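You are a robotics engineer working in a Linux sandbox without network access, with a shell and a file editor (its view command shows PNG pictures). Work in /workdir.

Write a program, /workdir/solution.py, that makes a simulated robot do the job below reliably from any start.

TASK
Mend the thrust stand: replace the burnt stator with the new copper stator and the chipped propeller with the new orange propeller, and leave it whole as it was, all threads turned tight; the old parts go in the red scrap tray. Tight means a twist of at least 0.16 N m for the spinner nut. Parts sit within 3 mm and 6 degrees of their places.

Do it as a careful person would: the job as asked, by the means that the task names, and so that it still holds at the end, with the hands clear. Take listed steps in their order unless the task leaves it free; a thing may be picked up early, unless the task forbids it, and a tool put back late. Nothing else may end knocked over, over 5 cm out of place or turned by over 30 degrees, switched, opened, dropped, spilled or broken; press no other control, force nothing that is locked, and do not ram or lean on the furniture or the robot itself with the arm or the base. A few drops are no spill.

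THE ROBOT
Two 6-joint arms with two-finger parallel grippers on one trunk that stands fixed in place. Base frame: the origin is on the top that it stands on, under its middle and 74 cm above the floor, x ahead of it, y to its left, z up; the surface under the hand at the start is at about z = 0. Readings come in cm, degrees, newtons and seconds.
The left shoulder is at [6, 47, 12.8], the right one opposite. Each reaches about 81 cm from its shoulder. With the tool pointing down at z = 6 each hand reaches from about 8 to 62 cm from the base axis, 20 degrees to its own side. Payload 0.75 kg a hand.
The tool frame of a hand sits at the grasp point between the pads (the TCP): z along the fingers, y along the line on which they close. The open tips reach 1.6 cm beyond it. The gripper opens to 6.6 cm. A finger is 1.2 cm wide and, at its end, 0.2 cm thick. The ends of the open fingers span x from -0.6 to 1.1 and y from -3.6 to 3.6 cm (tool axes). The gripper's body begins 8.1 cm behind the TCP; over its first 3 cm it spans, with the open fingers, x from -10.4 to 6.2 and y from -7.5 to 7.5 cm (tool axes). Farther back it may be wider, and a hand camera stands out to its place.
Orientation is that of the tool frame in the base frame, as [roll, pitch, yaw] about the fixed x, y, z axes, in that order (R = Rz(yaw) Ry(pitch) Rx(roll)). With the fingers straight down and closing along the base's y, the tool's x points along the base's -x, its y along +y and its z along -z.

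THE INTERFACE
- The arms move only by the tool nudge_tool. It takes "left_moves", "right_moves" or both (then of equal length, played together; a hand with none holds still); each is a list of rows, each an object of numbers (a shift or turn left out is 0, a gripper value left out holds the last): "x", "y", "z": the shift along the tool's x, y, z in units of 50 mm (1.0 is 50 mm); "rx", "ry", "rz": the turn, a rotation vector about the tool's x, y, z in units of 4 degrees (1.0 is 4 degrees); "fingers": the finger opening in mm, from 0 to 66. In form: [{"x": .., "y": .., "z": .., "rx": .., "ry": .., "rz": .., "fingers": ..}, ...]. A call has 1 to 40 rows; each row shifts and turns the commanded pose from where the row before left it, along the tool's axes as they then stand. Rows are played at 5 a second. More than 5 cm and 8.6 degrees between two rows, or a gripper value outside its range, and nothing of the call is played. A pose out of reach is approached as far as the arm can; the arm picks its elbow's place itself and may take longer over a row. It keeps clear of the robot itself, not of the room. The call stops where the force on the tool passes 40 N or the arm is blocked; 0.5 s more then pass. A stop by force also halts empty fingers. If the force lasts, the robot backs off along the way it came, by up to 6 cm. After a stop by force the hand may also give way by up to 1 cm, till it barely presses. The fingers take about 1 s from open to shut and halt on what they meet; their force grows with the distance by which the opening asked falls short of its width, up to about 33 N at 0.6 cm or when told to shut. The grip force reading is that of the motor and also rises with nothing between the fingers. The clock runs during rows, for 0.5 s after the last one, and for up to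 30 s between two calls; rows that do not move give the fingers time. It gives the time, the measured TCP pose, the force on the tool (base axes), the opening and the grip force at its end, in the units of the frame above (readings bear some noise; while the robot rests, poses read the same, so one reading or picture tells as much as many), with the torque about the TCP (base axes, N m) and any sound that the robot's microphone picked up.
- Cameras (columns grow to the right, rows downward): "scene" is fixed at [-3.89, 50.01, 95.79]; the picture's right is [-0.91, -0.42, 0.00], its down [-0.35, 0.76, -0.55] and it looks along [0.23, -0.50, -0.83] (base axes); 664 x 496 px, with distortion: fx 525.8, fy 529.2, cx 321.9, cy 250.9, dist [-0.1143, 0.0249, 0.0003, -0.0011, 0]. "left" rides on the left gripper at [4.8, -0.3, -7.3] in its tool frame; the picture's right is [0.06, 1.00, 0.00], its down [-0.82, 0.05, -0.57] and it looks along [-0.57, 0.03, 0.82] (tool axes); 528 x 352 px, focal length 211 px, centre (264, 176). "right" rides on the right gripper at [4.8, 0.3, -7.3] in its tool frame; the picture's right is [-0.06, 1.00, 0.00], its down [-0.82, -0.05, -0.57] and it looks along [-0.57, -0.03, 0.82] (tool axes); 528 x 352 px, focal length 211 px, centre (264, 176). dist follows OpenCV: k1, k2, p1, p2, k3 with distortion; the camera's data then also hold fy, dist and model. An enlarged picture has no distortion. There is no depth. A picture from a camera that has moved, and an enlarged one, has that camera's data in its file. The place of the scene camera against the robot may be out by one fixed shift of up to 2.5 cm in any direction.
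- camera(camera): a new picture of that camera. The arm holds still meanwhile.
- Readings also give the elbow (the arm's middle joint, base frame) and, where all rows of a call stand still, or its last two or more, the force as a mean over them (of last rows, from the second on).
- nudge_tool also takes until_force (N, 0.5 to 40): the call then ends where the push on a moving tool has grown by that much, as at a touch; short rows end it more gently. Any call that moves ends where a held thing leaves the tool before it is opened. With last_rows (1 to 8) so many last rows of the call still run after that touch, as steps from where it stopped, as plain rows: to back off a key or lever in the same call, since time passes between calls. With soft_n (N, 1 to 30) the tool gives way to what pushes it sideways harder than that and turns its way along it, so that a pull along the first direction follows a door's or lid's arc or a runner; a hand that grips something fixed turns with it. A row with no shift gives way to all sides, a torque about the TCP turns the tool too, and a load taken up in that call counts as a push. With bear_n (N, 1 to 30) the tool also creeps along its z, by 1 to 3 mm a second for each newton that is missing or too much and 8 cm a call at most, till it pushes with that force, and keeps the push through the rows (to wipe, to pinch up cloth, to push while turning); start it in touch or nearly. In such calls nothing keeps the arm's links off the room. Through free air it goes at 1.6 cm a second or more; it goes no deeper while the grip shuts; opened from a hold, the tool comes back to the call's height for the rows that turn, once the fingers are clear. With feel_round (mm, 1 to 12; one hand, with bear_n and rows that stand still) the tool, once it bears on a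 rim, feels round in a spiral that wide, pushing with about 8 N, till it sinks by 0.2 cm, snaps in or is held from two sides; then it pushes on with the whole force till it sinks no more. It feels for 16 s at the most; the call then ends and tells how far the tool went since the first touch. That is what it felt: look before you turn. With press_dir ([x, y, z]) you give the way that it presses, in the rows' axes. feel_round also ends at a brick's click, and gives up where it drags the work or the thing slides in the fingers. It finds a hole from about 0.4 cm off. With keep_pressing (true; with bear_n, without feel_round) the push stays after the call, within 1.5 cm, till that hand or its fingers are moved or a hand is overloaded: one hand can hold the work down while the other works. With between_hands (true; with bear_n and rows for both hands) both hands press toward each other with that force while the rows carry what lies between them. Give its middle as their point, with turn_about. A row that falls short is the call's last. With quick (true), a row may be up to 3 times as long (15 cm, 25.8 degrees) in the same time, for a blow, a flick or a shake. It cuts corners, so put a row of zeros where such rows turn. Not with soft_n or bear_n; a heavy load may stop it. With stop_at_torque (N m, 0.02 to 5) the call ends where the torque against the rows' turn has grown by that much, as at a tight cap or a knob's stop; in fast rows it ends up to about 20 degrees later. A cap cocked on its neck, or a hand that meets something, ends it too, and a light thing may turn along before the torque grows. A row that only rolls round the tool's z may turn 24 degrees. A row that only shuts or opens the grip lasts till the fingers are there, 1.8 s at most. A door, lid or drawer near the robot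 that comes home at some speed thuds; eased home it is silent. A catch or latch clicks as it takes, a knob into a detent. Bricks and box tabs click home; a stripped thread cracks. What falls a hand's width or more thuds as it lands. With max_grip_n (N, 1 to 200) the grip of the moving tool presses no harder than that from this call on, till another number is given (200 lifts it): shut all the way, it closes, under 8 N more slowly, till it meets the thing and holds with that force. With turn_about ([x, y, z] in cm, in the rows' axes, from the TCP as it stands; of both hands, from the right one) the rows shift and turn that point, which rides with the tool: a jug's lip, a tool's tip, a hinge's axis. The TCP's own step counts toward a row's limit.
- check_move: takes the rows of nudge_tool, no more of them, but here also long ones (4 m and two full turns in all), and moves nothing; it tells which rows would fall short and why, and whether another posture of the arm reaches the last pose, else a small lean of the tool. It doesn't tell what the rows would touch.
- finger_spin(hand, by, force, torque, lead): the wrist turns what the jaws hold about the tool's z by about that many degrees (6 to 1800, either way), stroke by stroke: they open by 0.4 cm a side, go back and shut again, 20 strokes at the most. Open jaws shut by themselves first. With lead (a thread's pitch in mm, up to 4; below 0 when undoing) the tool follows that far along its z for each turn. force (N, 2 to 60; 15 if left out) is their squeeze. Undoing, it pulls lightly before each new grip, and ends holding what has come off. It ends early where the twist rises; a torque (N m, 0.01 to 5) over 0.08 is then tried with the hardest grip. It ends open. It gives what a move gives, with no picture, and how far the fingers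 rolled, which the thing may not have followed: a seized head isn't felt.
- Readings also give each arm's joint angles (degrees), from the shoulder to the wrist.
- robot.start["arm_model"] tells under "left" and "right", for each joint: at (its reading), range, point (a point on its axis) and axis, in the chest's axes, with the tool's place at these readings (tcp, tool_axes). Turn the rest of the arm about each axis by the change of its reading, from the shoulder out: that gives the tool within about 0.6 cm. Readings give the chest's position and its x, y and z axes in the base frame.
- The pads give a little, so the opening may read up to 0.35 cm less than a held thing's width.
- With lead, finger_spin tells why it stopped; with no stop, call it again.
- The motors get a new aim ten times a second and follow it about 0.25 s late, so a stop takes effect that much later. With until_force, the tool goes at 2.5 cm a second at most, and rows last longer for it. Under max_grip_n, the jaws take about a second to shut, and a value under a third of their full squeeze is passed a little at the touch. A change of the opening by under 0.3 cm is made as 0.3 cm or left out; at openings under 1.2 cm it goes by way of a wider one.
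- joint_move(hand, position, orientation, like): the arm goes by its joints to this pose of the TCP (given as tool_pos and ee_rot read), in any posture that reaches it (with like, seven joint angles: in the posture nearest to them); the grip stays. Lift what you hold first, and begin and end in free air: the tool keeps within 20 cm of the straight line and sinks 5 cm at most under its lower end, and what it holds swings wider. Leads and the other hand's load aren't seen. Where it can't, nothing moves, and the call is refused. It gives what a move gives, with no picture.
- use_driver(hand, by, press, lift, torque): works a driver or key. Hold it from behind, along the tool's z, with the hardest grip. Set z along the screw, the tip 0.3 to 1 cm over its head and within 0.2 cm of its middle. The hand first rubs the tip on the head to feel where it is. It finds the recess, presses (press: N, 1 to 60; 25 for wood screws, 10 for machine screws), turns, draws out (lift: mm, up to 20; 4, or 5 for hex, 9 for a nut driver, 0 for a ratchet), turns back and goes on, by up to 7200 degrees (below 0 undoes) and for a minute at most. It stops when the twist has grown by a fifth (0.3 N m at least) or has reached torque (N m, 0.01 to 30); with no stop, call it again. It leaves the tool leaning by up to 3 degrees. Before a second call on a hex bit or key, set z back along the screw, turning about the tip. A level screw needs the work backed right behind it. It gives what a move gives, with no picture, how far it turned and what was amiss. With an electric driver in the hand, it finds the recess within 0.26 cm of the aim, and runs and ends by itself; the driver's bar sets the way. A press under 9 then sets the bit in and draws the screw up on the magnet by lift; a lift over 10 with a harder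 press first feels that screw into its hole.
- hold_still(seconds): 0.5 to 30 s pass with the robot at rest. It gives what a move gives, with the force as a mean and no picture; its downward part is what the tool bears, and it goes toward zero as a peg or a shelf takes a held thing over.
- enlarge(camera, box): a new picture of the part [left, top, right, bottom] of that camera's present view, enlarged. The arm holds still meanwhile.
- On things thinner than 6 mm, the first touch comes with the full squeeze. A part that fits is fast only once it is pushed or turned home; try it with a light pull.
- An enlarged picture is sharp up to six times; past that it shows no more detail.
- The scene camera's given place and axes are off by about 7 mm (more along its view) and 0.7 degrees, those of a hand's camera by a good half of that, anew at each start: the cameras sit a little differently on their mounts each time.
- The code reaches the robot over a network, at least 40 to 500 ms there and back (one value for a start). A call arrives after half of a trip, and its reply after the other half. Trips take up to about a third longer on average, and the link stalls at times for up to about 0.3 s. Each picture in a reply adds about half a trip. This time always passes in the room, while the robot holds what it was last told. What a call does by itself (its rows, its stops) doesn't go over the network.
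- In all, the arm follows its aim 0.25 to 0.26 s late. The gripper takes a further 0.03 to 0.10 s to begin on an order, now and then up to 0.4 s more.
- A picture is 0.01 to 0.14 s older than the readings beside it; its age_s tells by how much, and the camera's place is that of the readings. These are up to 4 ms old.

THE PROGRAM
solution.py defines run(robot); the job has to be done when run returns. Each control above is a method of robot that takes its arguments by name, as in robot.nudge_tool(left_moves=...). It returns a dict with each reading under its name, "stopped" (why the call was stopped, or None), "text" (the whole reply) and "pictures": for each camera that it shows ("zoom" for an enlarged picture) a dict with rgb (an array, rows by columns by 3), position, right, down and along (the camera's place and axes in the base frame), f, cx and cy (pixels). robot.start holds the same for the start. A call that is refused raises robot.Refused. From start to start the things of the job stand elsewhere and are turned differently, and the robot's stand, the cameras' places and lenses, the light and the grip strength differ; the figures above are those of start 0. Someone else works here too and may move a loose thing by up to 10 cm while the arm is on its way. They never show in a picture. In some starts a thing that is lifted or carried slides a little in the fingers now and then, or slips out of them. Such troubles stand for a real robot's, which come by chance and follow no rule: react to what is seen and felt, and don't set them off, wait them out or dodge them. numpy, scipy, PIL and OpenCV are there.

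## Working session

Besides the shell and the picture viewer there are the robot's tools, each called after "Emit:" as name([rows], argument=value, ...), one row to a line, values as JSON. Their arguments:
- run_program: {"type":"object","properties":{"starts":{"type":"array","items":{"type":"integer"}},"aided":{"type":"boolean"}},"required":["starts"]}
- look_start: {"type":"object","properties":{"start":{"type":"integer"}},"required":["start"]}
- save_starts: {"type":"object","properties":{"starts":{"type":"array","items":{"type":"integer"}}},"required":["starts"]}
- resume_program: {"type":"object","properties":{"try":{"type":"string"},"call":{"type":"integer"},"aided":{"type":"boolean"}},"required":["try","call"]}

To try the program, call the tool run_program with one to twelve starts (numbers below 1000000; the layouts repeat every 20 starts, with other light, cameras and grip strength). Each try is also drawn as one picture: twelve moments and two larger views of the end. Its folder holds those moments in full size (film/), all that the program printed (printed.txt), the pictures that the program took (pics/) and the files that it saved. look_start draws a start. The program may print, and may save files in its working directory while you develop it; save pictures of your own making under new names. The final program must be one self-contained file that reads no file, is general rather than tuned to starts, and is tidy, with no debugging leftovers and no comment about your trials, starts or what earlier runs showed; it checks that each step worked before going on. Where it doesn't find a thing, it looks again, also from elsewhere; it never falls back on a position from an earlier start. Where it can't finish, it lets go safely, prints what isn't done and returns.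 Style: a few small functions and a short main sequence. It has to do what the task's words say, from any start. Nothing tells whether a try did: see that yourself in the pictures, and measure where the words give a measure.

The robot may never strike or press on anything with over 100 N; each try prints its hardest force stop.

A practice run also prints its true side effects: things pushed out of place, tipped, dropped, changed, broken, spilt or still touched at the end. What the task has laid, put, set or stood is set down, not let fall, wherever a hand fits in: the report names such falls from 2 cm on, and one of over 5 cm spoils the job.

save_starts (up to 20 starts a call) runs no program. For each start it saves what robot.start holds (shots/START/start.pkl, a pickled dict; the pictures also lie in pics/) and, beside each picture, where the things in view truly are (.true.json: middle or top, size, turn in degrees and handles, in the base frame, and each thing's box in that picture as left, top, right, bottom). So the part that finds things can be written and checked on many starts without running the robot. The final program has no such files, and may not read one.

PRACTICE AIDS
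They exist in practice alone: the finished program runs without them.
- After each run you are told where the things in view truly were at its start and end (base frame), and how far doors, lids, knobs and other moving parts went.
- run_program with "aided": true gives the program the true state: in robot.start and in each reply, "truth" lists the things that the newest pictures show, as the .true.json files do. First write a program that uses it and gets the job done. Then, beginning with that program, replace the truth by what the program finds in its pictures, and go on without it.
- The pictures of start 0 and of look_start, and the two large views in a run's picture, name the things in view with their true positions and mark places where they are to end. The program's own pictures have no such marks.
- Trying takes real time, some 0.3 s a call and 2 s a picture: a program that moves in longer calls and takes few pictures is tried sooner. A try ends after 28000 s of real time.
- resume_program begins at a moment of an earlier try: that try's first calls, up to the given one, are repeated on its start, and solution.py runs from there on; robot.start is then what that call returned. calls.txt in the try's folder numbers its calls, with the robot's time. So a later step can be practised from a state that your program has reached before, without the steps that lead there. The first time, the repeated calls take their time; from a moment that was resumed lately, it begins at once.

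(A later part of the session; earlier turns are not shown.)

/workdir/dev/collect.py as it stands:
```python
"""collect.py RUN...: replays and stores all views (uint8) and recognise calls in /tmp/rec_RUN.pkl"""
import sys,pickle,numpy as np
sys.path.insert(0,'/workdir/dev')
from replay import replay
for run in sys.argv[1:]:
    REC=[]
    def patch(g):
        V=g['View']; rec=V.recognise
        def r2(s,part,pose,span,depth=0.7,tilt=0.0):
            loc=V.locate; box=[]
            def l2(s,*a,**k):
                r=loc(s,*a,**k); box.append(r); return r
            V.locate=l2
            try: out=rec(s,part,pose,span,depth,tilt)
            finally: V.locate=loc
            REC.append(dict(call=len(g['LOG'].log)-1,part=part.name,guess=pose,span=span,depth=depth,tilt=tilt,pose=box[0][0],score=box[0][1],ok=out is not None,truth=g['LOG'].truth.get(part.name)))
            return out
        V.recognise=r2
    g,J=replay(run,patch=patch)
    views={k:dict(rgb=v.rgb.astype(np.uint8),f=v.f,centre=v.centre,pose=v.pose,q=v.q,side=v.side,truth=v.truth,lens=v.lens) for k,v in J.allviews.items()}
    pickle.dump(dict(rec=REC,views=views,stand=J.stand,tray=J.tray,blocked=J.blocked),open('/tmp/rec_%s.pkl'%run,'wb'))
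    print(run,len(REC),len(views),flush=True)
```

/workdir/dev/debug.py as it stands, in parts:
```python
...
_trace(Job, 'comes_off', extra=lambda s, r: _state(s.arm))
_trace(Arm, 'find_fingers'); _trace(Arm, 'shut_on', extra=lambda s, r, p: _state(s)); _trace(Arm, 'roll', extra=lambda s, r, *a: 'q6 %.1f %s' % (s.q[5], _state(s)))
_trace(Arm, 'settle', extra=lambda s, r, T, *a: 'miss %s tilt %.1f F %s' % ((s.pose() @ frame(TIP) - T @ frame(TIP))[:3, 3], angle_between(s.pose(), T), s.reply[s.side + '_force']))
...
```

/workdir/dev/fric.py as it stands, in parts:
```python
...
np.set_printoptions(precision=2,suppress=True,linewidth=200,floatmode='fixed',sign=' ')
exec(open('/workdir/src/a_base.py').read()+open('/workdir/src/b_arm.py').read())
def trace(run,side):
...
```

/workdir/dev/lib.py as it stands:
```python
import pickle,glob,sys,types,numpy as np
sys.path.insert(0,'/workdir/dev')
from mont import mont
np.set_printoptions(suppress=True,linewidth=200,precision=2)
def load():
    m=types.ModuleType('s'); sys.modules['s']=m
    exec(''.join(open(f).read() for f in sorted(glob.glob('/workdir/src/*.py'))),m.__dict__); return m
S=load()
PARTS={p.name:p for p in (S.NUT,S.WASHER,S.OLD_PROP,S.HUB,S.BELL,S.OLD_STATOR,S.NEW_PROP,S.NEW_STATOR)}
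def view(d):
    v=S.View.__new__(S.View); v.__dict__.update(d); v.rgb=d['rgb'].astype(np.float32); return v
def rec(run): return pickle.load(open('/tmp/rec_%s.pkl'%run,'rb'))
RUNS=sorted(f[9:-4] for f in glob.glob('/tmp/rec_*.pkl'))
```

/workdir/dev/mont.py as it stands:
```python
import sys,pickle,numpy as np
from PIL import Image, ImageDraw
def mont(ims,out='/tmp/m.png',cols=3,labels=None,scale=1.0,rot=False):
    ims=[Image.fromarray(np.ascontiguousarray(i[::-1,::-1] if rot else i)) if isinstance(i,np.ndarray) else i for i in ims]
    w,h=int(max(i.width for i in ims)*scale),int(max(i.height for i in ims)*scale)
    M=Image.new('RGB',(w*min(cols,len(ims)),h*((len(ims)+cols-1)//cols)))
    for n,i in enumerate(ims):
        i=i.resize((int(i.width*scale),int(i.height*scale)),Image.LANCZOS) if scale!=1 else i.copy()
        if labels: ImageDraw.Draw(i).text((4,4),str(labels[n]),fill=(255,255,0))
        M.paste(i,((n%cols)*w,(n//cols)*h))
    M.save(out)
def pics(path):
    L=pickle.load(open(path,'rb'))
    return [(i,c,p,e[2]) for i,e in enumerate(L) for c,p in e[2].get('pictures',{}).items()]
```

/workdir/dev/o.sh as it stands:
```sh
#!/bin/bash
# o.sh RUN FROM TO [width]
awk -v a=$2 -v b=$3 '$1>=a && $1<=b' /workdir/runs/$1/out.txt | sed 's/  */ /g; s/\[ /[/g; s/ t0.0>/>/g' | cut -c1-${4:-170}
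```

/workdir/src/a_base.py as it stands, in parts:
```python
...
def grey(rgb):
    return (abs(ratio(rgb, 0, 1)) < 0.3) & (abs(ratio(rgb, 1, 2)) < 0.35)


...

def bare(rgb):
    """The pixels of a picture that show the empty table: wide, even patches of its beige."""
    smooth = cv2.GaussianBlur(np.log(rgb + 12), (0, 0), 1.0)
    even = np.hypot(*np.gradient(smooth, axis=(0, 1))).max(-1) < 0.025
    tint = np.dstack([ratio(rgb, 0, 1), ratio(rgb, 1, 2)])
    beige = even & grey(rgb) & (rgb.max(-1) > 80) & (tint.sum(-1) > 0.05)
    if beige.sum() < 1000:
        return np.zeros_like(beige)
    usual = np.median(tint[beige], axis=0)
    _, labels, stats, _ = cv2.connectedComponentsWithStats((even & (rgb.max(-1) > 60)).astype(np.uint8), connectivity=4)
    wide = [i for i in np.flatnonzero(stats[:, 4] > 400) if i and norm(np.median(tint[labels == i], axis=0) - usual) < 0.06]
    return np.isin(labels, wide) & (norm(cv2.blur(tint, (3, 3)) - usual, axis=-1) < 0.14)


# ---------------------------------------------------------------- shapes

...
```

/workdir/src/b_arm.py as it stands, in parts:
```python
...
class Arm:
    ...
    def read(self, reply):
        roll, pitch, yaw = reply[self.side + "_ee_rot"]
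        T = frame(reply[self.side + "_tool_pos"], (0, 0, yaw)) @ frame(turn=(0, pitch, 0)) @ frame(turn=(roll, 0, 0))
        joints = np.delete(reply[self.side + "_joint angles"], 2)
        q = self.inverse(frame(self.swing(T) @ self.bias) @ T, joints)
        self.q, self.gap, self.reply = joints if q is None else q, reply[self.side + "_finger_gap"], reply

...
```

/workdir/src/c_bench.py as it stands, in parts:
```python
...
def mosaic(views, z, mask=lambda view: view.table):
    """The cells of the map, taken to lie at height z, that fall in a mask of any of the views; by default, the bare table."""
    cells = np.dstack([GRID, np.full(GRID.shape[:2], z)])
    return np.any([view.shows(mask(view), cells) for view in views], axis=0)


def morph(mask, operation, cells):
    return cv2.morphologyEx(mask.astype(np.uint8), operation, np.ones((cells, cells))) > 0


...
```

View /tmp/m.png

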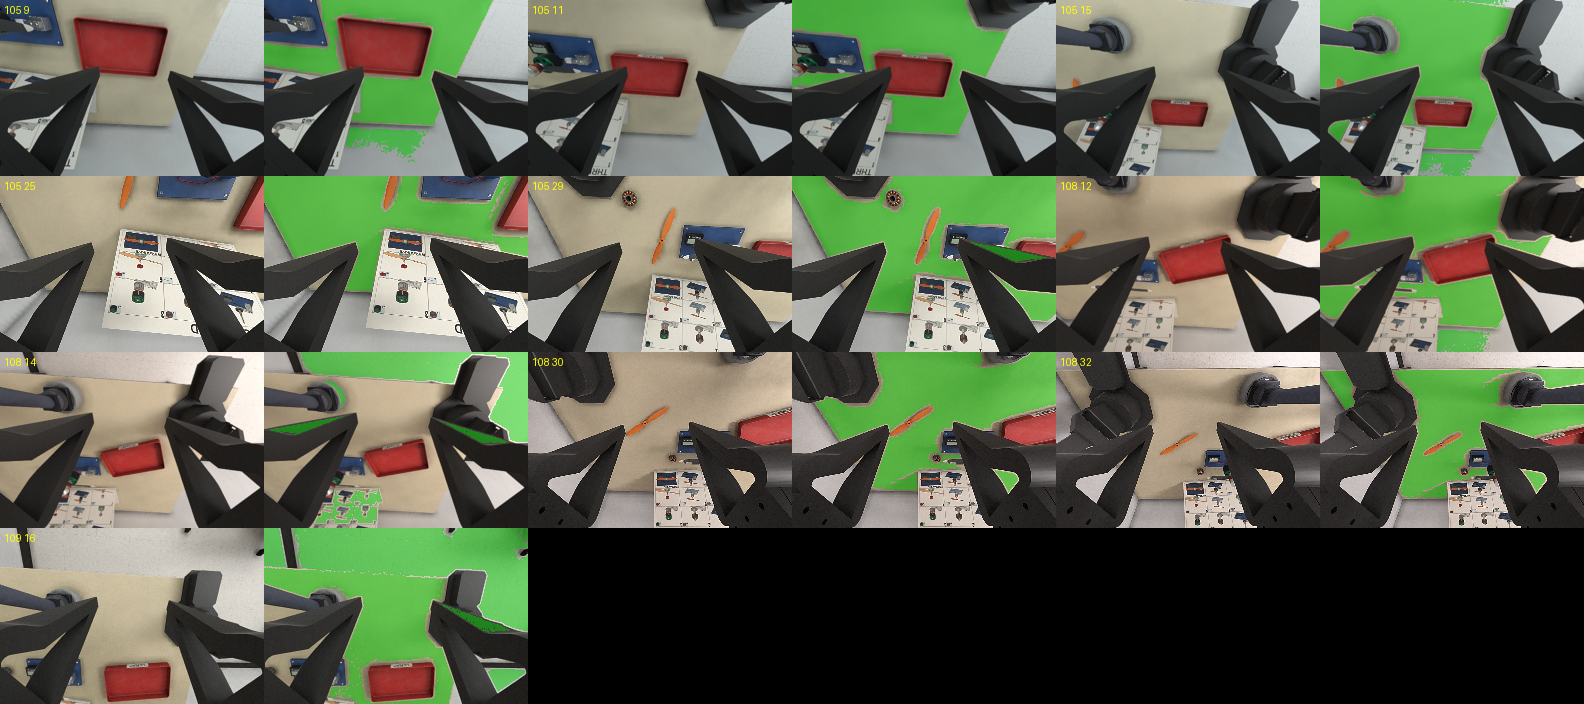

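```bash
cd /workdir && cat > /tmp/a.py <<'EOF'
import sys,time; sys.path.insert(0,'/workdir/dev')
from lib import *
import cv2
from numpy.linalg import norm
ratio=S.ratio; grey=S.grey
def bare2(rgb):
    smooth = cv2.GaussianBlur(np.log(rgb + 12), (0, 0), 1.0)
    even = np.hypot(*np.gradient(smooth, axis=(0, 1))).max(-1) < 0.025
    tint, light = cv2.blur(np.dstack([ratio(rgb, 0, 1), ratio(rgb, 1, 2)]), (5, 5)), rgb.max(-1)
    beige = even & grey(rgb) & (light > 80) & (tint.sum(-1) > 0.05)
    if beige.sum() < 1000:
        return np.zeros_like(beige)
    beige &= abs(tint.sum(-1) - np.percentile(tint[beige].sum(-1), 80)) < 0.06
    near = even & (norm(tint - np.median(tint[beige], axis=0), axis=-1) < TOL) & (light > 0.5 * np.median(light[beige]))
    _, labels, stats, _ = cv2.connectedComponentsWithStats(near.astype(np.uint8), connectivity=4)
    return near & (stats[labels, 4] > 400)
ims=[]
for run in RUNS[1:]:
    R=rec(run); ks=sorted(R['views']); wide=[k for k in ks if R['views'][k]['f']<215][:12]; vs=[view(R['views'][k]) for k in wide]
    a=S.morph(~S.mosaic(vs,0),cv2.MORPH_OPEN,3); TOL=0.1
    b=S.morph(~S.mosaic(vs,0,lambda v:bare2(v.rgb)),cv2.MORPH_OPEN,3)
    ims.append((np.dstack([a,b,b])*200).astype(np.uint8)[::-1,::-1])
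mont(ims,cols=4,labels=[r[-3:] for r in RUNS[1:]])
EOF
python3 /tmp/a.py
```

```text
(no output)
```

View /tmp/m.png

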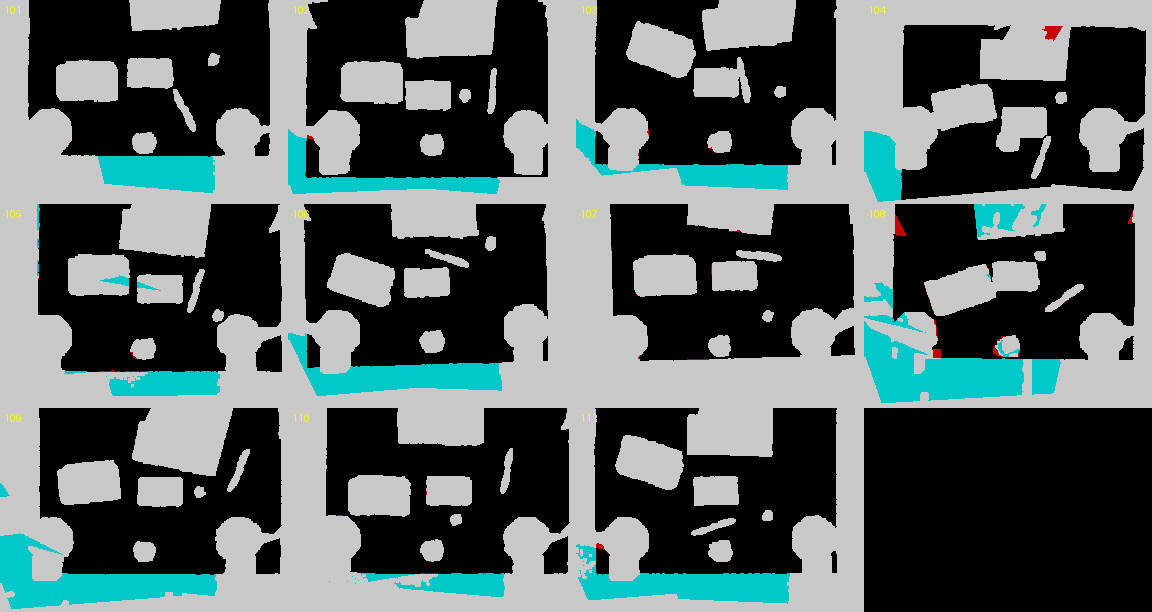

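```bash
cd /workdir && cat > /tmp/e.py <<'EOF'
src=open('/workdir/src/a_base.py').read()
a,b=src.index('def bare('),src.index('# ---------------------------------------------------------------- shapes')
src=src[:a]+'''def bare(rgb):
    """The pixels of a picture that show the empty table: wide, even patches of the yellowest beige in it."""
    smooth = cv2.GaussianBlur(np.log(rgb + 12), (0, 0), 1.0)
    even = np.hypot(*np.gradient(smooth, axis=(0, 1))).max(-1) < 0.025
    tint, light = cv2.blur(np.dstack([ratio(rgb, 0, 1), ratio(rgb, 1, 2)]), (5, 5)), rgb.max(-1)
    beige = even & grey(rgb) & (light > 80) & (tint.sum(-1) > 0.05)
    if beige.sum() < 1000:
        return np.zeros_like(beige)
    beige &= abs(tint.sum(-1) - np.percentile(tint[beige].sum(-1), 80)) < 0.06
    alike = even & (norm(tint - np.median(tint[beige], axis=0), axis=-1) < 0.1) & (light > 0.5 * np.median(light[beige]))
    _, labels, stats, _ = cv2.connectedComponentsWithStats(alike.astype(np.uint8), connectivity=4)
    return alike & (stats[labels, cv2.CC_STAT_AREA] > 400)


'''+src[b:]
open('/workdir/src/a_base.py','w').write(src)
EOF
python3 /tmp/e.py; sed -i "s/_trace(Arm, 'find_fingers');/_trace(Arm, 'find_fingers', extra=lambda s, r: '%.2f %s' % (s.fingers_seen, (inv(s.mount) @ s.lens)[:3, 3])); _trace(Job, 'run_down', extra=lambda s, r, g: '%s' % (s.arm.load() - s.as_seen(g))[:3, 3]);/" dev/debug.py; dev/mk.sh
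```

```text
(no output)
```

Emit:
run_program(starts=[112,113,114,115,116,117,118,119,100,104,106,120], aided=true)

```text
start 112: the program ran to its end; ended at 1113 s after 606 calls; force stops 0; side effects: none; picture: runs/017_start112/film.png
truly, at the start (base frame, cm): new copper stator middle [49.0, -5.1, 1.2], turned 56.0 degrees; motor bell middle [35.0, 2.0, 8.5], turned -90.0 degrees; knurled drive hub middle [35.0, 2.0, 10.7], turned -90.0 degrees; new orange propeller middle [23.6, -17.2, 0.6], turned -65.0 degrees; red prop washer middle [35.0, 2.0, 12.8], turned -90.0 degrees; spinner nut middle [35.0, 2.0, 14.9], turned -90.0 degrees; chipped propeller middle [35.0, 2.0, 11.9], turned -90.0 degrees; red scrap tray top [38.8, 32.3, 0.4], turned -71.0 degrees; red scrap tray middle [38.8, 32.3, 1.5], turned -71.0 degrees
truly, at the end (base frame, cm): new copper stator middle [35.0, 1.9, 7.8], turned 60.0 degrees; motor bell middle [35.0, 2.1, 8.5], turned -90.0 degrees; knurled drive hub middle [35.0, 2.0, 10.7], turned -23.0 degrees; new orange propeller middle [35.0, 2.0, 11.9], turned 87.0 degrees; red prop washer middle [35.0, 2.0, 12.8], turned -92.0 degrees; spinner nut middle [35.0, 2.0, 14.9], turned 19.0 degrees; burnt stator middle [40.6, 33.0, 1.6], turned 21.0 degrees; chipped propeller middle [35.5, 31.0, 1.0], turned -68.0 degrees; red scrap tray top [38.8, 32.3, 0.4], turned -71.0 degrees; red scrap tray middle [38.8, 32.3, 1.5], turned -71.0 degrees
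   [call 595 nudge_tool stopped: stopped in row 38 (left hand): the torque grew by the amount asked; the commanded pose is now the measured one]
   [call 602 nudge_tool stopped: stopped in row 3 (left hand): the torque grew by the amount asked; the commanded pose is now the measured one]
The thrust stand is mended.

start 113: the program ran to its end; ended at 651 s after 318 calls; force stops 0; side effects: ts stator is still touched; picture: runs/017_start113/film.png
truly, at the start (base frame, cm): new copper stator middle [37.6, -31.9, 1.2], turned -149.0 degrees; motor bell middle [35.0, 2.0, 8.5], turned -90.0 degrees; knurled drive hub middle [35.0, 2.0, 10.7], turned -90.0 degrees; new orange propeller middle [10.2, -11.6, 0.6], turned -24.0 degrees; red prop washer middle [35.0, 2.0, 12.8], turned -90.0 degrees; spinner nut middle [35.0, 2.0, 14.9], turned -90.0 degrees; chipped propeller middle [35.0, 2.0, 11.9], turned -90.0 degrees; red scrap tray top [33.3, 33.0, 0.4], turned -79.0 degrees; red scrap tray middle [33.3, 33.0, 1.5], turned -79.0 degrees; thrust stand leaflet middle [65.0, -1.3, 13.3], turned -87.0 degrees
truly, at the end (base frame, cm): new copper stator middle [31.7, -2.8, 18.1], turned -150.0 degrees; motor bell middle [12.4, 13.3, 1.7], turned -91.0 degrees; knurled drive hub middle [19.5, 19.2, 0.6], turned -95.0 degrees; new orange propeller middle [10.2, -11.6, 0.6], turned -24.0 degrees; red prop washer middle [21.0, 10.4, 0.4], turned 30.0 degrees; spinner nut middle [21.5, 1.8, 1.7], turned 117.0 degrees; burnt stator middle [35.4, 33.1, 1.6], turned 9.0 degrees; chipped propeller middle [30.3, 32.2, 1.0], turned -80.0 degrees; red scrap tray top [33.3, 33.0, 0.4], turned -79.0 degrees; red scrap tray middle [33.3, 33.0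, 1.5], turned -79.0 degrees; thrust stand leaflet middle [65.0, -1.3, 13.3], turned -87.0 degrees
Stopped: the right hand cannot reach its goal
Not done: mount the new copper stator; mount the motor bell; mount the knurled drive hub; mount the new orange propeller; mount the red prop washer; mount the spinner nut
The hands could not be taken away: the right hand cannot reach its goal

start 114: the program ran to its end; ended at 1158 s after 757 calls; force stops 0; side effects: none; picture: runs/017_start114/film.png
truly, at the start (base frame, cm): new copper stator middle [25.3, -18.8, 1.2], turned 27.0 degrees; motor bell middle [30.0, -3.0, 8.5], turned -90.0 degrees; knurled drive hub middle [30.0, -3.0, 10.7], turned -90.0 degrees; new orange propeller middle [20.1, -41.0, 0.6], turned 73.0 degrees; red prop washer middle [30.0, -3.0, 12.8], turned -90.0 degrees; spinner nut middle [30.0, -3.0, 14.9], turned -90.0 degrees; burnt stator middle [30.0, -3.0, 7.8], turned -90.0 degrees; chipped propeller middle [30.0, -3.0, 11.9], turned -90.0 degrees; red scrap tray top [38.1, 28.8, 0.4], turned -86.0 degrees; red scrap tray middle [38.1, 28.8, 1.5], turned -86.0 degrees; thrust stand leaflet middle [59.0, -14.7, 13.3], turned -79.0 degrees
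truly, at the end (base frame, cm): motor bell middle [30.0, -3.1, 8.5], turned -90.0 degrees; knurled drive hub middle [30.0, -3.0, 10.7], turned -90.0 degrees; new orange propeller middle [20.1, -41.0, 0.6], turned 73.0 degrees; red prop washer middle [36.3, -21.5, 0.4], turned -61.0 degrees; spinner nut middle [16.7, -9.0, 1.7], turned 22.0 degrees; burnt stator middle [40.6, 29.1, 1.6], turned 4.0 degrees; chipped propeller middle [35.0, 28.6, 1.0], turned -86.0 degrees; red scrap tray top [38.1, 28.8, 0.4], turned -86.0 degrees; red scrap tray middle [38.1, 28.8, 1.5], turned -86.0 degrees; thrust stand leaflet middle [59.0, -14.7, 13.3], turned -79.0 degrees
   [call 464 nudge_tool stopped: stopped in row 4 (right hand): the arm was blocked (upper arm on something outside); the commanded pose is now the measured one]
   [call 467 nudge_tool stopped: stopped in row 3 (right hand): the arm was blocked (upper arm on something outside); the commanded pose is now the measured one]
   [call 470 nudge_tool stopped: stopped in row 3 (right hand): the arm was blocked (upper arm on something outside); the commanded pose is now the measured one]
Looking again: the fingers have missed the new orange propeller
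Looking again: the fingers have missed the new orange propeller
Looking again: the fingers have missed the new orange propeller
Looking again: the fingers have missed the new orange propeller
Looking again: the fingers have missed the new orange propeller
   [call 650 nudge_tool stopped: stopped in row 3 (right hand): the arm was blocked (upper arm on something outside); the commanded pose is now the measured one]
Looking again: the fingers have missed the new orange propeller
Looking again: the fingers have missed the new orange propeller
Looking again: the fingers have missed the new orange propeller
Stopped: the new orange propeller cannot be brought to its place
Not done: mount the new orange propeller; mount the red prop washer; mount the spinner nut

start 115: the program ran to its end; ended at 930 s after 564 calls; force stops 0; side effects: none; picture: runs/017_start115/film.png
truly, at the start (base frame, cm): new copper stator middle [18.5, -13.0, 1.2], turned 28.0 degrees; motor bell middle [30.0, -8.0, 8.5], turned -90.0 degrees; knurled drive hub middle [30.0, -8.0, 10.7], turned -90.0 degrees; new orange propeller middle [29.8, -41.6, 0.6], turned -5.0 degrees; red prop washer middle [30.0, -8.0, 12.8], turned -90.0 degrees; spinner nut middle [30.0, -8.0, 14.9], turned -90.0 degrees; burnt stator middle [30.0, -8.0, 7.8], turned -90.0 degrees; chipped propeller middle [30.0, -8.0, 11.9], turned -90.0 degrees; red scrap tray top [35.4, 20.8, 0.4], turned -68.0 degrees; red scrap tray middle [35.4, 20.8, 1.5], turned -68.0 degrees; thrust stand leaflet middle [62.6, -4.4, 13.3], turned -94.0 degrees
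truly, at the end (base frame, cm): new copper stator middle [30.0, -8.0, 7.8], turned 30.0 degrees; motor bell middle [30.0, -8.0, 8.5], turned -90.0 degrees; knurled drive hub middle [30.0, -8.1, 10.7], turned -90.0 degrees; new orange propeller middle [30.0, -8.1, 11.9], turned 90.0 degrees; red prop washer middle [30.0, -8.0, 12.8], turned -90.0 degrees; spinner nut middle [30.0, -8.0, 14.9], turned -35.0 degrees; burnt stator middle [37.6, 21.3, 1.6], turned 24.0 degrees; chipped propeller middle [32.4, 19.2, 1.0], turned -66.0 degrees; red scrap tray top [35.4, 20.8, 0.4], turned -68.0 degrees; red scrap tray middle [35.4, 20.8, 1.5], turned -68.0 degrees
Looking again: the spinner nut has been moved
   [call 553 nudge_tool stopped: stopped in row 34 (right hand): the torque grew by the amount asked; the commanded pose is now the measured one]
   [call 560 nudge_tool stopped: stopped in row 3 (right hand): the torque grew by the amount asked; the commanded pose is now the measured one]
The thrust stand is mended.

start 116: the program ran to its end; ended at 1193 s after 634 calls; force stops 0; side effects: none; picture: runs/017_start116/film.png
truly, at the start (base frame, cm): new copper stator middle [14.2, -27.2, 1.2], turned 12.0 degrees; motor bell middle [30.0, -3.0, 8.5], turned -90.0 degrees; knurled drive hub middle [30.0, -3.0, 10.7], turned -90.0 degrees; new orange propeller middle [33.0, -26.1, 0.6], turned 3.0 degrees; red prop washer middle [30.0, -3.0, 12.8], turned -90.0 degrees; spinner nut middle [30.0, -3.0, 14.9], turned -90.0 degrees; burnt stator middle [30.0, -3.0, 7.8], turned -90.0 degrees; chipped propeller middle [30.0, -3.0, 11.9], turned -90.0 degrees; red scrap tray top [33.7, 26.5, 0.4], turned -115.0 degrees; red scrap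 tray middle [33.7, 26.5, 1.5], turned -115.0 degrees; thrust stand leaflet middle [64.3, -8.0, 13.3], turned -91.0 degrees
truly, at the end (base frame, cm): new copper stator middle [30.0, -2.9, 7.8], turned 0.0 degrees; motor bell middle [30.0, -3.1, 8.5], turned -91.0 degrees; knurled drive hub middle [29.9, -3.0, 10.7], turned -93.0 degrees; new orange propeller middle [30.0, -2.9, 11.9], turned 89.0 degrees; red prop washer middle [30.0, -2.9, 12.8], turned -90.0 degrees; spinner nut middle [30.0, -3.0, 14.9], turned 10.0 degrees; burnt stator middle [31.4, 27.5, 1.6], turned -25.0 degrees; chipped propeller middle [36.3, 25.1, 1.0], turned -113.0 degrees; red scrap tray top [33.7, 26.5, 0.4], turned -115.0 degrees; red scrap tray middle [33.7, 26.5, 1.5], turned -115.0 degrees
Looking again: the knurled drive hub has been moved
   [call 622 nudge_tool stopped: stopped in row 36 (right hand): the torque grew by the amount asked; the commanded pose is now the measured one]
   [call 630 nudge_tool stopped: stopped in row 3 (right hand): the torque grew by the amount asked; the commanded pose is now the measured one]
The thrust stand is mended.

start 117: the program ran to its end; ended at 1421 s after 744 calls; force stops 0; side effects: none; picture: runs/017_start117/film.png
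truly, at the start (base frame, cm): new copper stator middle [51.2, -25.8, 1.2], turned 79.0 degrees; motor bell middle [35.0, -3.0, 8.5], turned -90.0 degrees; knurled drive hub middle [35.0, -3.0, 10.7], turned -90.0 degrees; new orange propeller middle [31.5, -18.2, 0.6], turned 157.0 degrees; red prop washer middle [35.0, -3.0, 12.8], turned -90.0 degrees; spinner nut middle [35.0, -3.0, 14.9], turned -90.0 degrees; burnt stator middle [35.0, -3.0, 7.8], turned -90.0 degrees; chipped propeller middle [35.0, -3.0, 11.9], turned -90.0 degrees; red scrap tray top [34.9, 30.6, 0.4], turned -120.0 degrees; red scrap tray middle [34.9, 30.6, 1.5], turned -120.0 degrees; thrust stand leaflet middle [63.2, 2.9, 13.3], turned -94.0 degrees
truly, at the end (base frame, cm): new copper stator middle [35.0, -3.0, 7.8], turned 90.0 degrees; motor bell middle [35.0, -2.9, 8.5], turned -90.0 degrees; knurled drive hub middle [35.0, -3.0, 10.7], turned -90.0 degrees; new orange propeller middle [35.0, -2.9, 11.9], turned 90.0 degrees; red prop washer middle [35.0, -3.1, 12.8], turned -90.0 degrees; spinner nut middle [35.0, -3.0, 14.9], turned 0.0 degrees; burnt stator middle [32.9, 31.6, 1.6], turned -30.0 degrees; chipped propeller middle [37.6, 28.7, 1.0], turned -114.0 degrees; red scrap tray top [34.9, 30.6, 0.4], turned -120.0 degrees; red scrap tray middle [34.9, 30.6, 1.5], turned -120.0 degrees
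   [call 733 nudge_tool stopped: stopped in row 38 (right hand): the torque grew by the amount asked; the commanded pose is now the measured one]
   [call 740 nudge_tool stopped: stopped in row 3 (right hand): the torque grew by the amount asked; the commanded pose is now the measured one]
The thrust stand is mended.

start 118: the program ran to its end; ended at 862 s after 515 calls; force stops 0; side effects: none; picture: runs/017_start118/film.png
truly, at the start (base frame, cm): new copper stator middle [9.8, -28.3, 1.2], turned 59.0 degrees; motor bell middle [30.0, -8.0, 8.5], turned -90.0 degrees; knurled drive hub middle [30.0, -8.0, 10.7], turned -90.0 degrees; new orange propeller middle [38.0, -24.4, 0.6], turned -133.0 degrees; red prop washer middle [30.0, -8.0, 12.8], turned -90.0 degrees; spinner nut middle [30.0, -8.0, 14.9], turned -90.0 degrees; burnt stator middle [30.0, -8.0, 7.8], turned -90.0 degrees; chipped propeller middle [30.0, -8.0, 11.9], turned -90.0 degrees; red scrap tray top [31.2, 28.0, 0.4], turned -79.0 degrees; red scrap tray middle [31.2, 28.0, 1.5], turned -79.0 degrees; thrust stand leaflet middle [64.1, -15.1, 13.3], turned -97.0 degrees
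truly, at the end (base frame, cm): new copper stator middle [30.0, -8.0, 7.8], turned 60.0 degrees; motor bell middle [30.0, -8.0, 8.5], turned -89.0 degrees; knurled drive hub middle [29.9, -8.0, 10.7], turned -68.0 degrees; new orange propeller middle [30.0, -8.0, 11.9], turned -90.0 degrees; red prop washer middle [30.0, -8.0, 12.8], turned -91.0 degrees; spinner nut middle [30.0, -8.0, 14.9], turned 23.0 degrees; burnt stator middle [33.6, 28.4, 1.6], turned 11.0 degrees; chipped propeller middle [28.1, 27.1, 1.0], turned -79.0 degrees; red scrap tray top [31.2, 28.0, 0.4], turned -79.0 degrees; red scrap tray middle [31.2, 28.0, 1.5], turned -79.0 degrees; thrust stand leaflet middle [64.1, -15.1, 13.3], turned -97.0 degrees
   [call 504 nudge_tool stopped: stopped in row 33 (right hand): the torque grew by the amount asked; the commanded pose is now the measured one]
   [call 511 nudge_tool stopped: stopped in row 3 (right hand): the torque grew by the amount asked; the commanded pose is now the measured one]
The thrust stand is mended.

start 119: the program ran to its end; ended at 1109 s after 684 calls; force stops 0; side effects: none; picture: runs/017_start119/film.png
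truly, at the start (base frame, cm): new copper stator middle [26.2, -23.3, 1.2], turned -33.0 degrees; motor bell middle [35.0, -3.0, 8.5], turned -90.0 degrees; knurled drive hub middle [35.0, -3.0, 10.7], turned -90.0 degrees; new orange propeller middle [23.8, -33.8, 0.6], turned -156.0 degrees; red prop washer middle [35.0, -3.0, 12.8], turned -90.0 degrees; spinner nut middle [35.0, -3.0, 14.9], turned -90.0 degrees; burnt stator middle [35.0, -3.0, 7.8], turned -90.0 degrees; chipped propeller middle [35.0, -3.0, 11.9], turned -90.0 degrees; red scrap tray top [33.5, 24.9, 0.4], turned -80.0 degrees; red scrap tray middle [33.5, 24.9, 1.5], turned -80.0 degrees
truly, at the end (base frame, cm): new copper stator middle [35.0, -3.0, 7.8], turned 30.0 degrees; motor bell middle [35.0, -3.1, 8.5], turned -90.0 degrees; knurled drive hub middle [35.0, -3.0, 10.7], turned -91.0 degrees; new orange propeller middle [35.0, -3.0, 11.9], turned -91.0 degrees; red prop washer middle [35.0, -3.0, 12.8], turned -90.0 degrees; spinner nut middle [35.0, -3.0, 14.9], turned -137.0 degrees; burnt stator middle [35.8, 25.6, 1.6], turned 11.0 degrees; chipped propeller middle [30.5, 24.6, 1.0], turned -79.0 degrees; red scrap tray top [33.5, 24.9, 0.4], turned -80.0 degrees; red scrap tray middle [33.5, 24.9, 1.5], turned -80.0 degrees
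   [call 669 nudge_tool stopped: stopped in row 19 (right hand): the torque grew by the amount asked; the commanded pose is now the measured one]
   [call 680 nudge_tool stopped: stopped in row 4 (right hand): the torque grew by the amount asked; the commanded pose is now the measured one]
The thrust stand is mended.

start 100: the program ran to its end; ended at 1056 s after 612 calls; force stops 0; side effects: none; picture: runs/017_start100/film.png
truly, at the start (base frame, cm): new copper stator middle [15.0, -18.6, 1.2], turned 33.0 degrees; motor bell middle [30.0, -8.0, 8.5], turned -90.0 degrees; knurled drive hub middle [30.0, -8.0, 10.7], turned -90.0 degrees; new orange propeller middle [32.9, -29.7, 0.6], turned -126.0 degrees; red prop washer middle [30.0, -8.0, 12.8], turned -90.0 degrees; spinner nut middle [30.0, -8.0, 14.9], turned -90.0 degrees; burnt stator middle [30.0, -8.0, 7.8], turned -90.0 degrees; chipped propeller middle [30.0, -8.0, 11.9], turned -90.0 degrees; red scrap tray top [38.4, 26.3, 0.4], turned -89.0 degrees; red scrap tray middle [38.4, 26.3, 1.5], turned -89.0 degrees; thrust stand leaflet middle [60.5, -1.8, 13.3], turned -87.0 degrees
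truly, at the end (base frame, cm): new copper stator middle [30.0, -8.0, 7.8], turned 30.0 degrees; motor bell middle [30.1, -8.0, 8.5], turned -90.0 degrees; knurled drive hub middle [30.0, -8.0, 10.7], turned -74.0 degrees; new orange propeller middle [30.0, -8.0, 11.9], turned -91.0 degrees; red prop washer middle [29.9, -8.0, 12.8], turned 133.0 degrees; spinner nut middle [30.0, -8.0, 14.9], turned 146.0 degrees; burnt stator middle [40.8, 26.1, 1.6], turned 3.0 degrees; chipped propeller middle [35.2, 25.9, 1.0], turned -89.0 degrees; red scrap tray top [38.4, 26.3, 0.4], turned -89.0 degrees; red scrap tray middle [38.4, 26.3, 1.5], turned -89.0 degrees
   [call 273 nudge_tool stopped: stopped in row 6 (left hand): the held thing left the tool; the commanded pose is now the measured one]
Looking again: the burnt stator has slipped from the fingers
   [call 458 nudge_tool stopped: stopped in row 3 (right hand): the held thing left the tool; the commanded pose is now the measured one]
Looking again: the red prop washer has slipped from the fingers
   [call 602 nudge_tool stopped: stopped in row 16 (right hand): the torque grew by the amount asked; the commanded pose is now the measured one]
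   [call 608 nudge_tool stopped: stopped in row 3 (right hand): the torque grew by the amount asked; the commanded pose is now the measured one]
The thrust stand is mended.

start 104: the program ran to its end; ended at 1114 s after 609 calls; force stops 0; side effects: none; picture: runs/017_start104/film.png
truly, at the start (base frame, cm): new copper stator middle [22.1, -26.0, 1.2], turned 6.0 degrees; motor bell middle [10.0, -8.0, 8.5], turned -90.0 degrees; knurled drive hub middle [10.0, -8.0, 10.7], turned -90.0 degrees; new orange propeller middle [-7.6, -16.7, 0.6], turned 159.0 degrees; red prop washer middle [10.0, -8.0, 12.8], turned -90.0 degrees; spinner nut middle [10.0, -8.0, 14.9], turned -90.0 degrees; chipped propeller middle [10.0, -8.0, 11.9], turned -90.0 degrees; red scrap tray top [17.4, 22.1, 0.4], turned -79.0 degrees; thrust stand leaflet middle [40.9, -7.1, 13.3], turned -91.0 degrees; red scrap tray middle [17.4, 22.1, 1.5], turned -79.0 degrees
truly, at the end (base frame, cm): new copper stator middle [9.9, -8.0, 7.8], turned -150.0 degrees; motor bell middle [9.9, -8.0, 8.5], turned -90.0 degrees; knurled drive hub middle [10.0, -8.0, 10.7], turned -82.0 degrees; new orange propeller middle [10.0, -8.0, 11.9], turned -90.0 degrees; red prop washer middle [10.0, -7.9, 12.8], turned -90.0 degrees; spinner nut middle [10.0, -8.0, 14.9], turned -150.0 degrees; burnt stator middle [19.7, 22.6, 1.6], turned 11.0 degrees; chipped propeller middle [14.4, 21.6, 1.0], turned -76.0 degrees; red scrap tray top [17.4, 22.1, 0.4], turned -79.0 degrees; red scrap tray middle [17.4, 22.1, 1.5], turned -79.0 degrees; thrust stand leaflet middle [40.9, -7.1, 13.3], turned -91.0 degrees
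Looking again: the knurled drive hub has been moved
   [call 597 nudge_tool stopped: stopped in row 18 (right hand): the torque grew by the amount asked; the commanded pose is now the measured one]
   [call 604 nudge_tool stopped: stopped in row 3 (right hand): the torque grew by the amount asked; the commanded pose is now the measured one]
The thrust stand is mended.

start 106: the program ran to its end; ended at 1048 s after 622 calls; force stops 0; side effects: none; picture: runs/017_start106/film.png
truly, at the start (base frame, cm): new copper stator middle [48.3, -30.6, 1.2], turned 60.0 degrees; motor bell middle [30.0, 2.0, 8.5], turned -90.0 degrees; knurled drive hub middle [30.0, 2.0, 10.7], turned -90.0 degrees; new orange propeller middle [41.8, -8.7, 0.6], turned 69.0 degrees; red prop washer middle [30.0, 2.0, 12.8], turned -90.0 degrees; spinner nut middle [30.0, 2.0, 14.9], turned -90.0 degrees; burnt stator middle [30.0, 2.0, 7.8], turned -90.0 degrees; chipped propeller middle [30.0, 2.0, 11.9], turned -90.0 degrees; red scrap tray top [31.5, 33.8, 0.4], turned -110.0 degrees; red scrap tray middle [31.5, 33.8, 1.5], turned -110.0 degrees; thrust stand leaflet middle [62.6, -2.8, 13.3], turned -91.0 degrees
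truly, at the end (base frame, cm): new copper stator middle [30.0, 2.0, 7.8], turned 60.0 degrees; motor bell middle [30.0, 2.1, 8.5], turned -90.0 degrees; knurled drive hub middle [30.0, 2.1, 10.7], turned -90.0 degrees; new orange propeller middle [30.0, 2.1, 11.9], turned -91.0 degrees; red prop washer middle [30.1, 2.0, 12.8], turned -95.0 degrees; spinner nut middle [30.0, 2.0, 14.9], turned 19.0 degrees; burnt stator middle [29.0, 34.4, 1.6], turned -23.0 degrees; chipped propeller middle [34.4, 32.8, 1.0], turned -109.0 degrees; red scrap tray top [31.5, 33.8, 0.4], turned -110.0 degrees; red scrap tray middle [31.5, 33.8, 1.5], turned -110.0 degrees
Looking again: the new copper stator has been moved
   [call 612 nudge_tool stopped: stopped in row 22 (left hand): the torque grew by the amount asked; the commanded pose is now the measured one]
   [call 618 nudge_tool stopped: stopped in row 3 (left hand): the torque grew by the amount asked; the commanded pose is now the measured one]
The thrust stand is mended.

start 120: the program ran to its end; ended at 1051 s after 594 calls; force stops 0; side effects: none; picture: runs/017_start120/film.png
truly, at the start (base frame, cm): new copper stator middle [15.0, -18.6, 1.2], turned 33.0 degrees; motor bell middle [30.0, -8.0, 8.5], turned -90.0 degrees; knurled drive hub middle [30.0, -8.0, 10.7], turned -90.0 degrees; new orange propeller middle [32.9, -29.7, 0.6], turned -126.0 degrees; red prop washer middle [30.0, -8.0, 12.8], turned -90.0 degrees; spinner nut middle [30.0, -8.0, 14.9], turned -90.0 degrees; burnt stator middle [30.0, -8.0, 7.8], turned -90.0 degrees; chipped propeller middle [30.0, -8.0, 11.9], turned -90.0 degrees; red scrap tray top [38.4, 26.3, 0.4], turned -89.0 degrees; red scrap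 tray middle [38.4, 26.3, 1.5], turned -89.0 degrees; thrust stand leaflet middle [60.5, -1.8, 13.3], turned -87.0 degrees
truly, at the end (base frame, cm): new copper stator middle [30.0, -8.0, 7.8], turned 30.0 degrees; motor bell middle [30.0, -8.0, 8.5], turned -90.0 degrees; knurled drive hub middle [30.0, -8.1, 10.7], turned -90.0 degrees; new orange propeller middle [30.0, -8.0, 11.9], turned -91.0 degrees; red prop washer middle [30.0, -8.0, 12.8], turned -89.0 degrees; spinner nut middle [30.0, -8.0, 14.9], turned -73.0 degrees; burnt stator middle [40.7, 26.4, 1.6], turned 0.0 degrees; chipped propeller middle [35.2, 26.4, 1.0], turned -90.0 degrees; red scrap tray middle [38.4, 26.3, 1.5], turned -89.0 degrees
   [call 581 nudge_tool stopped: stopped in row 15 (right hand): the torque grew by the amount asked; the commanded pose is now the measured one]
   [call 590 nudge_tool stopped: stopped in row 3 (right hand): the torque grew by the amount asked; the commanded pose is now the measured one]
The thrust stand is mended.
```

```bash
cd /workdir; dev/o.sh 017_start113 295 320 220; echo; dev/o.sh 017_start114 455 510 220 | head -40
```

```text
 301 inspect new copper stator <[38.39 -31.72 -0.02] 0.5> 1.200 -> <[38.49 -31.83 -0.00] 0.2> score 0.73 truth [37.60 -31.90 0.00] yaw -149.0 tilt 0
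 303 inspect new copper stator <[38.49 -31.83 -0.00] 0.2> 0.500 -> <[38.50 -31.86 0.03] 0.5> score 0.74 truth [37.60 -31.90 0.00] yaw -149.0 tilt 0
 306 settle <[38.48 -31.82 2.79] -59.5 t10.0> -> None miss [0.01 -0.06 -0.14] tilt 0.3 F [1.3, -0.7, -5.4]
 307 shut_on new copper stator -> None at <[38.50 -31.92 1.13] -59.6 t9.8> gap 4.10 F [0.7, -0.9, -0.8] M 0.06
 309 inspect new copper stator <[38.51 -31.77 2.06] 0.5 t0.1> 0.700 0.900 3.000 -> <[38.58 -31.87 1.95] 0.3 t0.9> score 0.71 truth [37.70 -31.80 2.00] yaw -149.0 tilt 0
 309 > slide_on seat t=
 313 inspect new copper stator <[33.26 3.86 13.08] 120.5 t3.5> 0.700 0.900 3.000 -> <[33.23 3.88 13.02] 120.5 t3.4> score 0.65 truth [32.60 3.80 13.10] yaw -30.0 tilt 4
 314 sight_shaft -> False score 0.28 d [0.00 0.00 0.00]
 314 ! slide_on Failed('the right hand cannot reach its goal')
 314 ! mount Failed('the right hand cannot reach its goal')
 314 > withdraw t=
 314 > set_down free_spot t=
 314 free_spot new copper stator -> <[51.50 29.00 0.00] 0.0> 
 317 still_free <[51.50 29.00 0.00] 0.0> -> True 
 318 ! set_down Failed('the right hand cannot reach its goal')
 318 ! withdraw Failed('the right hand cannot reach its goal')

 457 inspect new orange propeller <[19.50 -41.08 -0.07] 74.5> 0.500 -> <[19.52 -41.07 -0.08] 74.4> score 0.60 truth [20.10 -41.00 0.05] yaw 73.0 tilt 0
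 470 settle <[19.66 -40.56 1.95] 74.4 t10.0> -> None miss [-2.65 -2.72 8.99] tilt 10.6 F [-0.2, -2.7, 1.5]
 472 ! shut_on Lost('the fingers have missed the new orange propeller')
 472 > find_again new orange propeller t=801.0
 482 > find new orange propeller (view, view, view) t=
 482 sightings new orange propeller (view, view, view) <[16.92 -43.73 0.00] 0.0> -> (<[19.50 -41.50 0.00] 74.0>) 
 486 inspect new orange propeller <[19.50 -41.50 0.00] 74.0> 1.600 -> <[19.42 -41.20 -0.43] 72.8> score 0.52 truth [20.10 -41.00 0.05] yaw 73.0 tilt 0
 486 plan new orange propeller <[29.48 -2.95 11.30] 90.0> (left, right) -> (right, <[0.53 0.00 2.03] -0.0 t10.0>) 
 491 inspect new orange propeller <[19.42 -41.20 -0.43] 72.8> 1.200 -> <[19.50 -41.09 -0.07] 74.4> score 0.60 truth [20.10 -41.00 0.05] yaw 73.0 tilt 0
 494 inspect new orange propeller <[19.50 -41.09 -0.07] 74.4> 0.500 -> <[19.51 -41.09 -0.07] 74.2> score 0.61 truth [20.10 -41.00 0.05] yaw 73.0 tilt 0
 505 settle <[19.65 -40.58 1.96] 74.2 t10.0> -> None miss [-0.36 -0.45 2.84] tilt 1.6 F [2.8, 1.7, -3.0]
 507 ! shut_on Lost('the fingers have missed the new orange propeller')
 507 > find_again new orange propeller t=841.2
```

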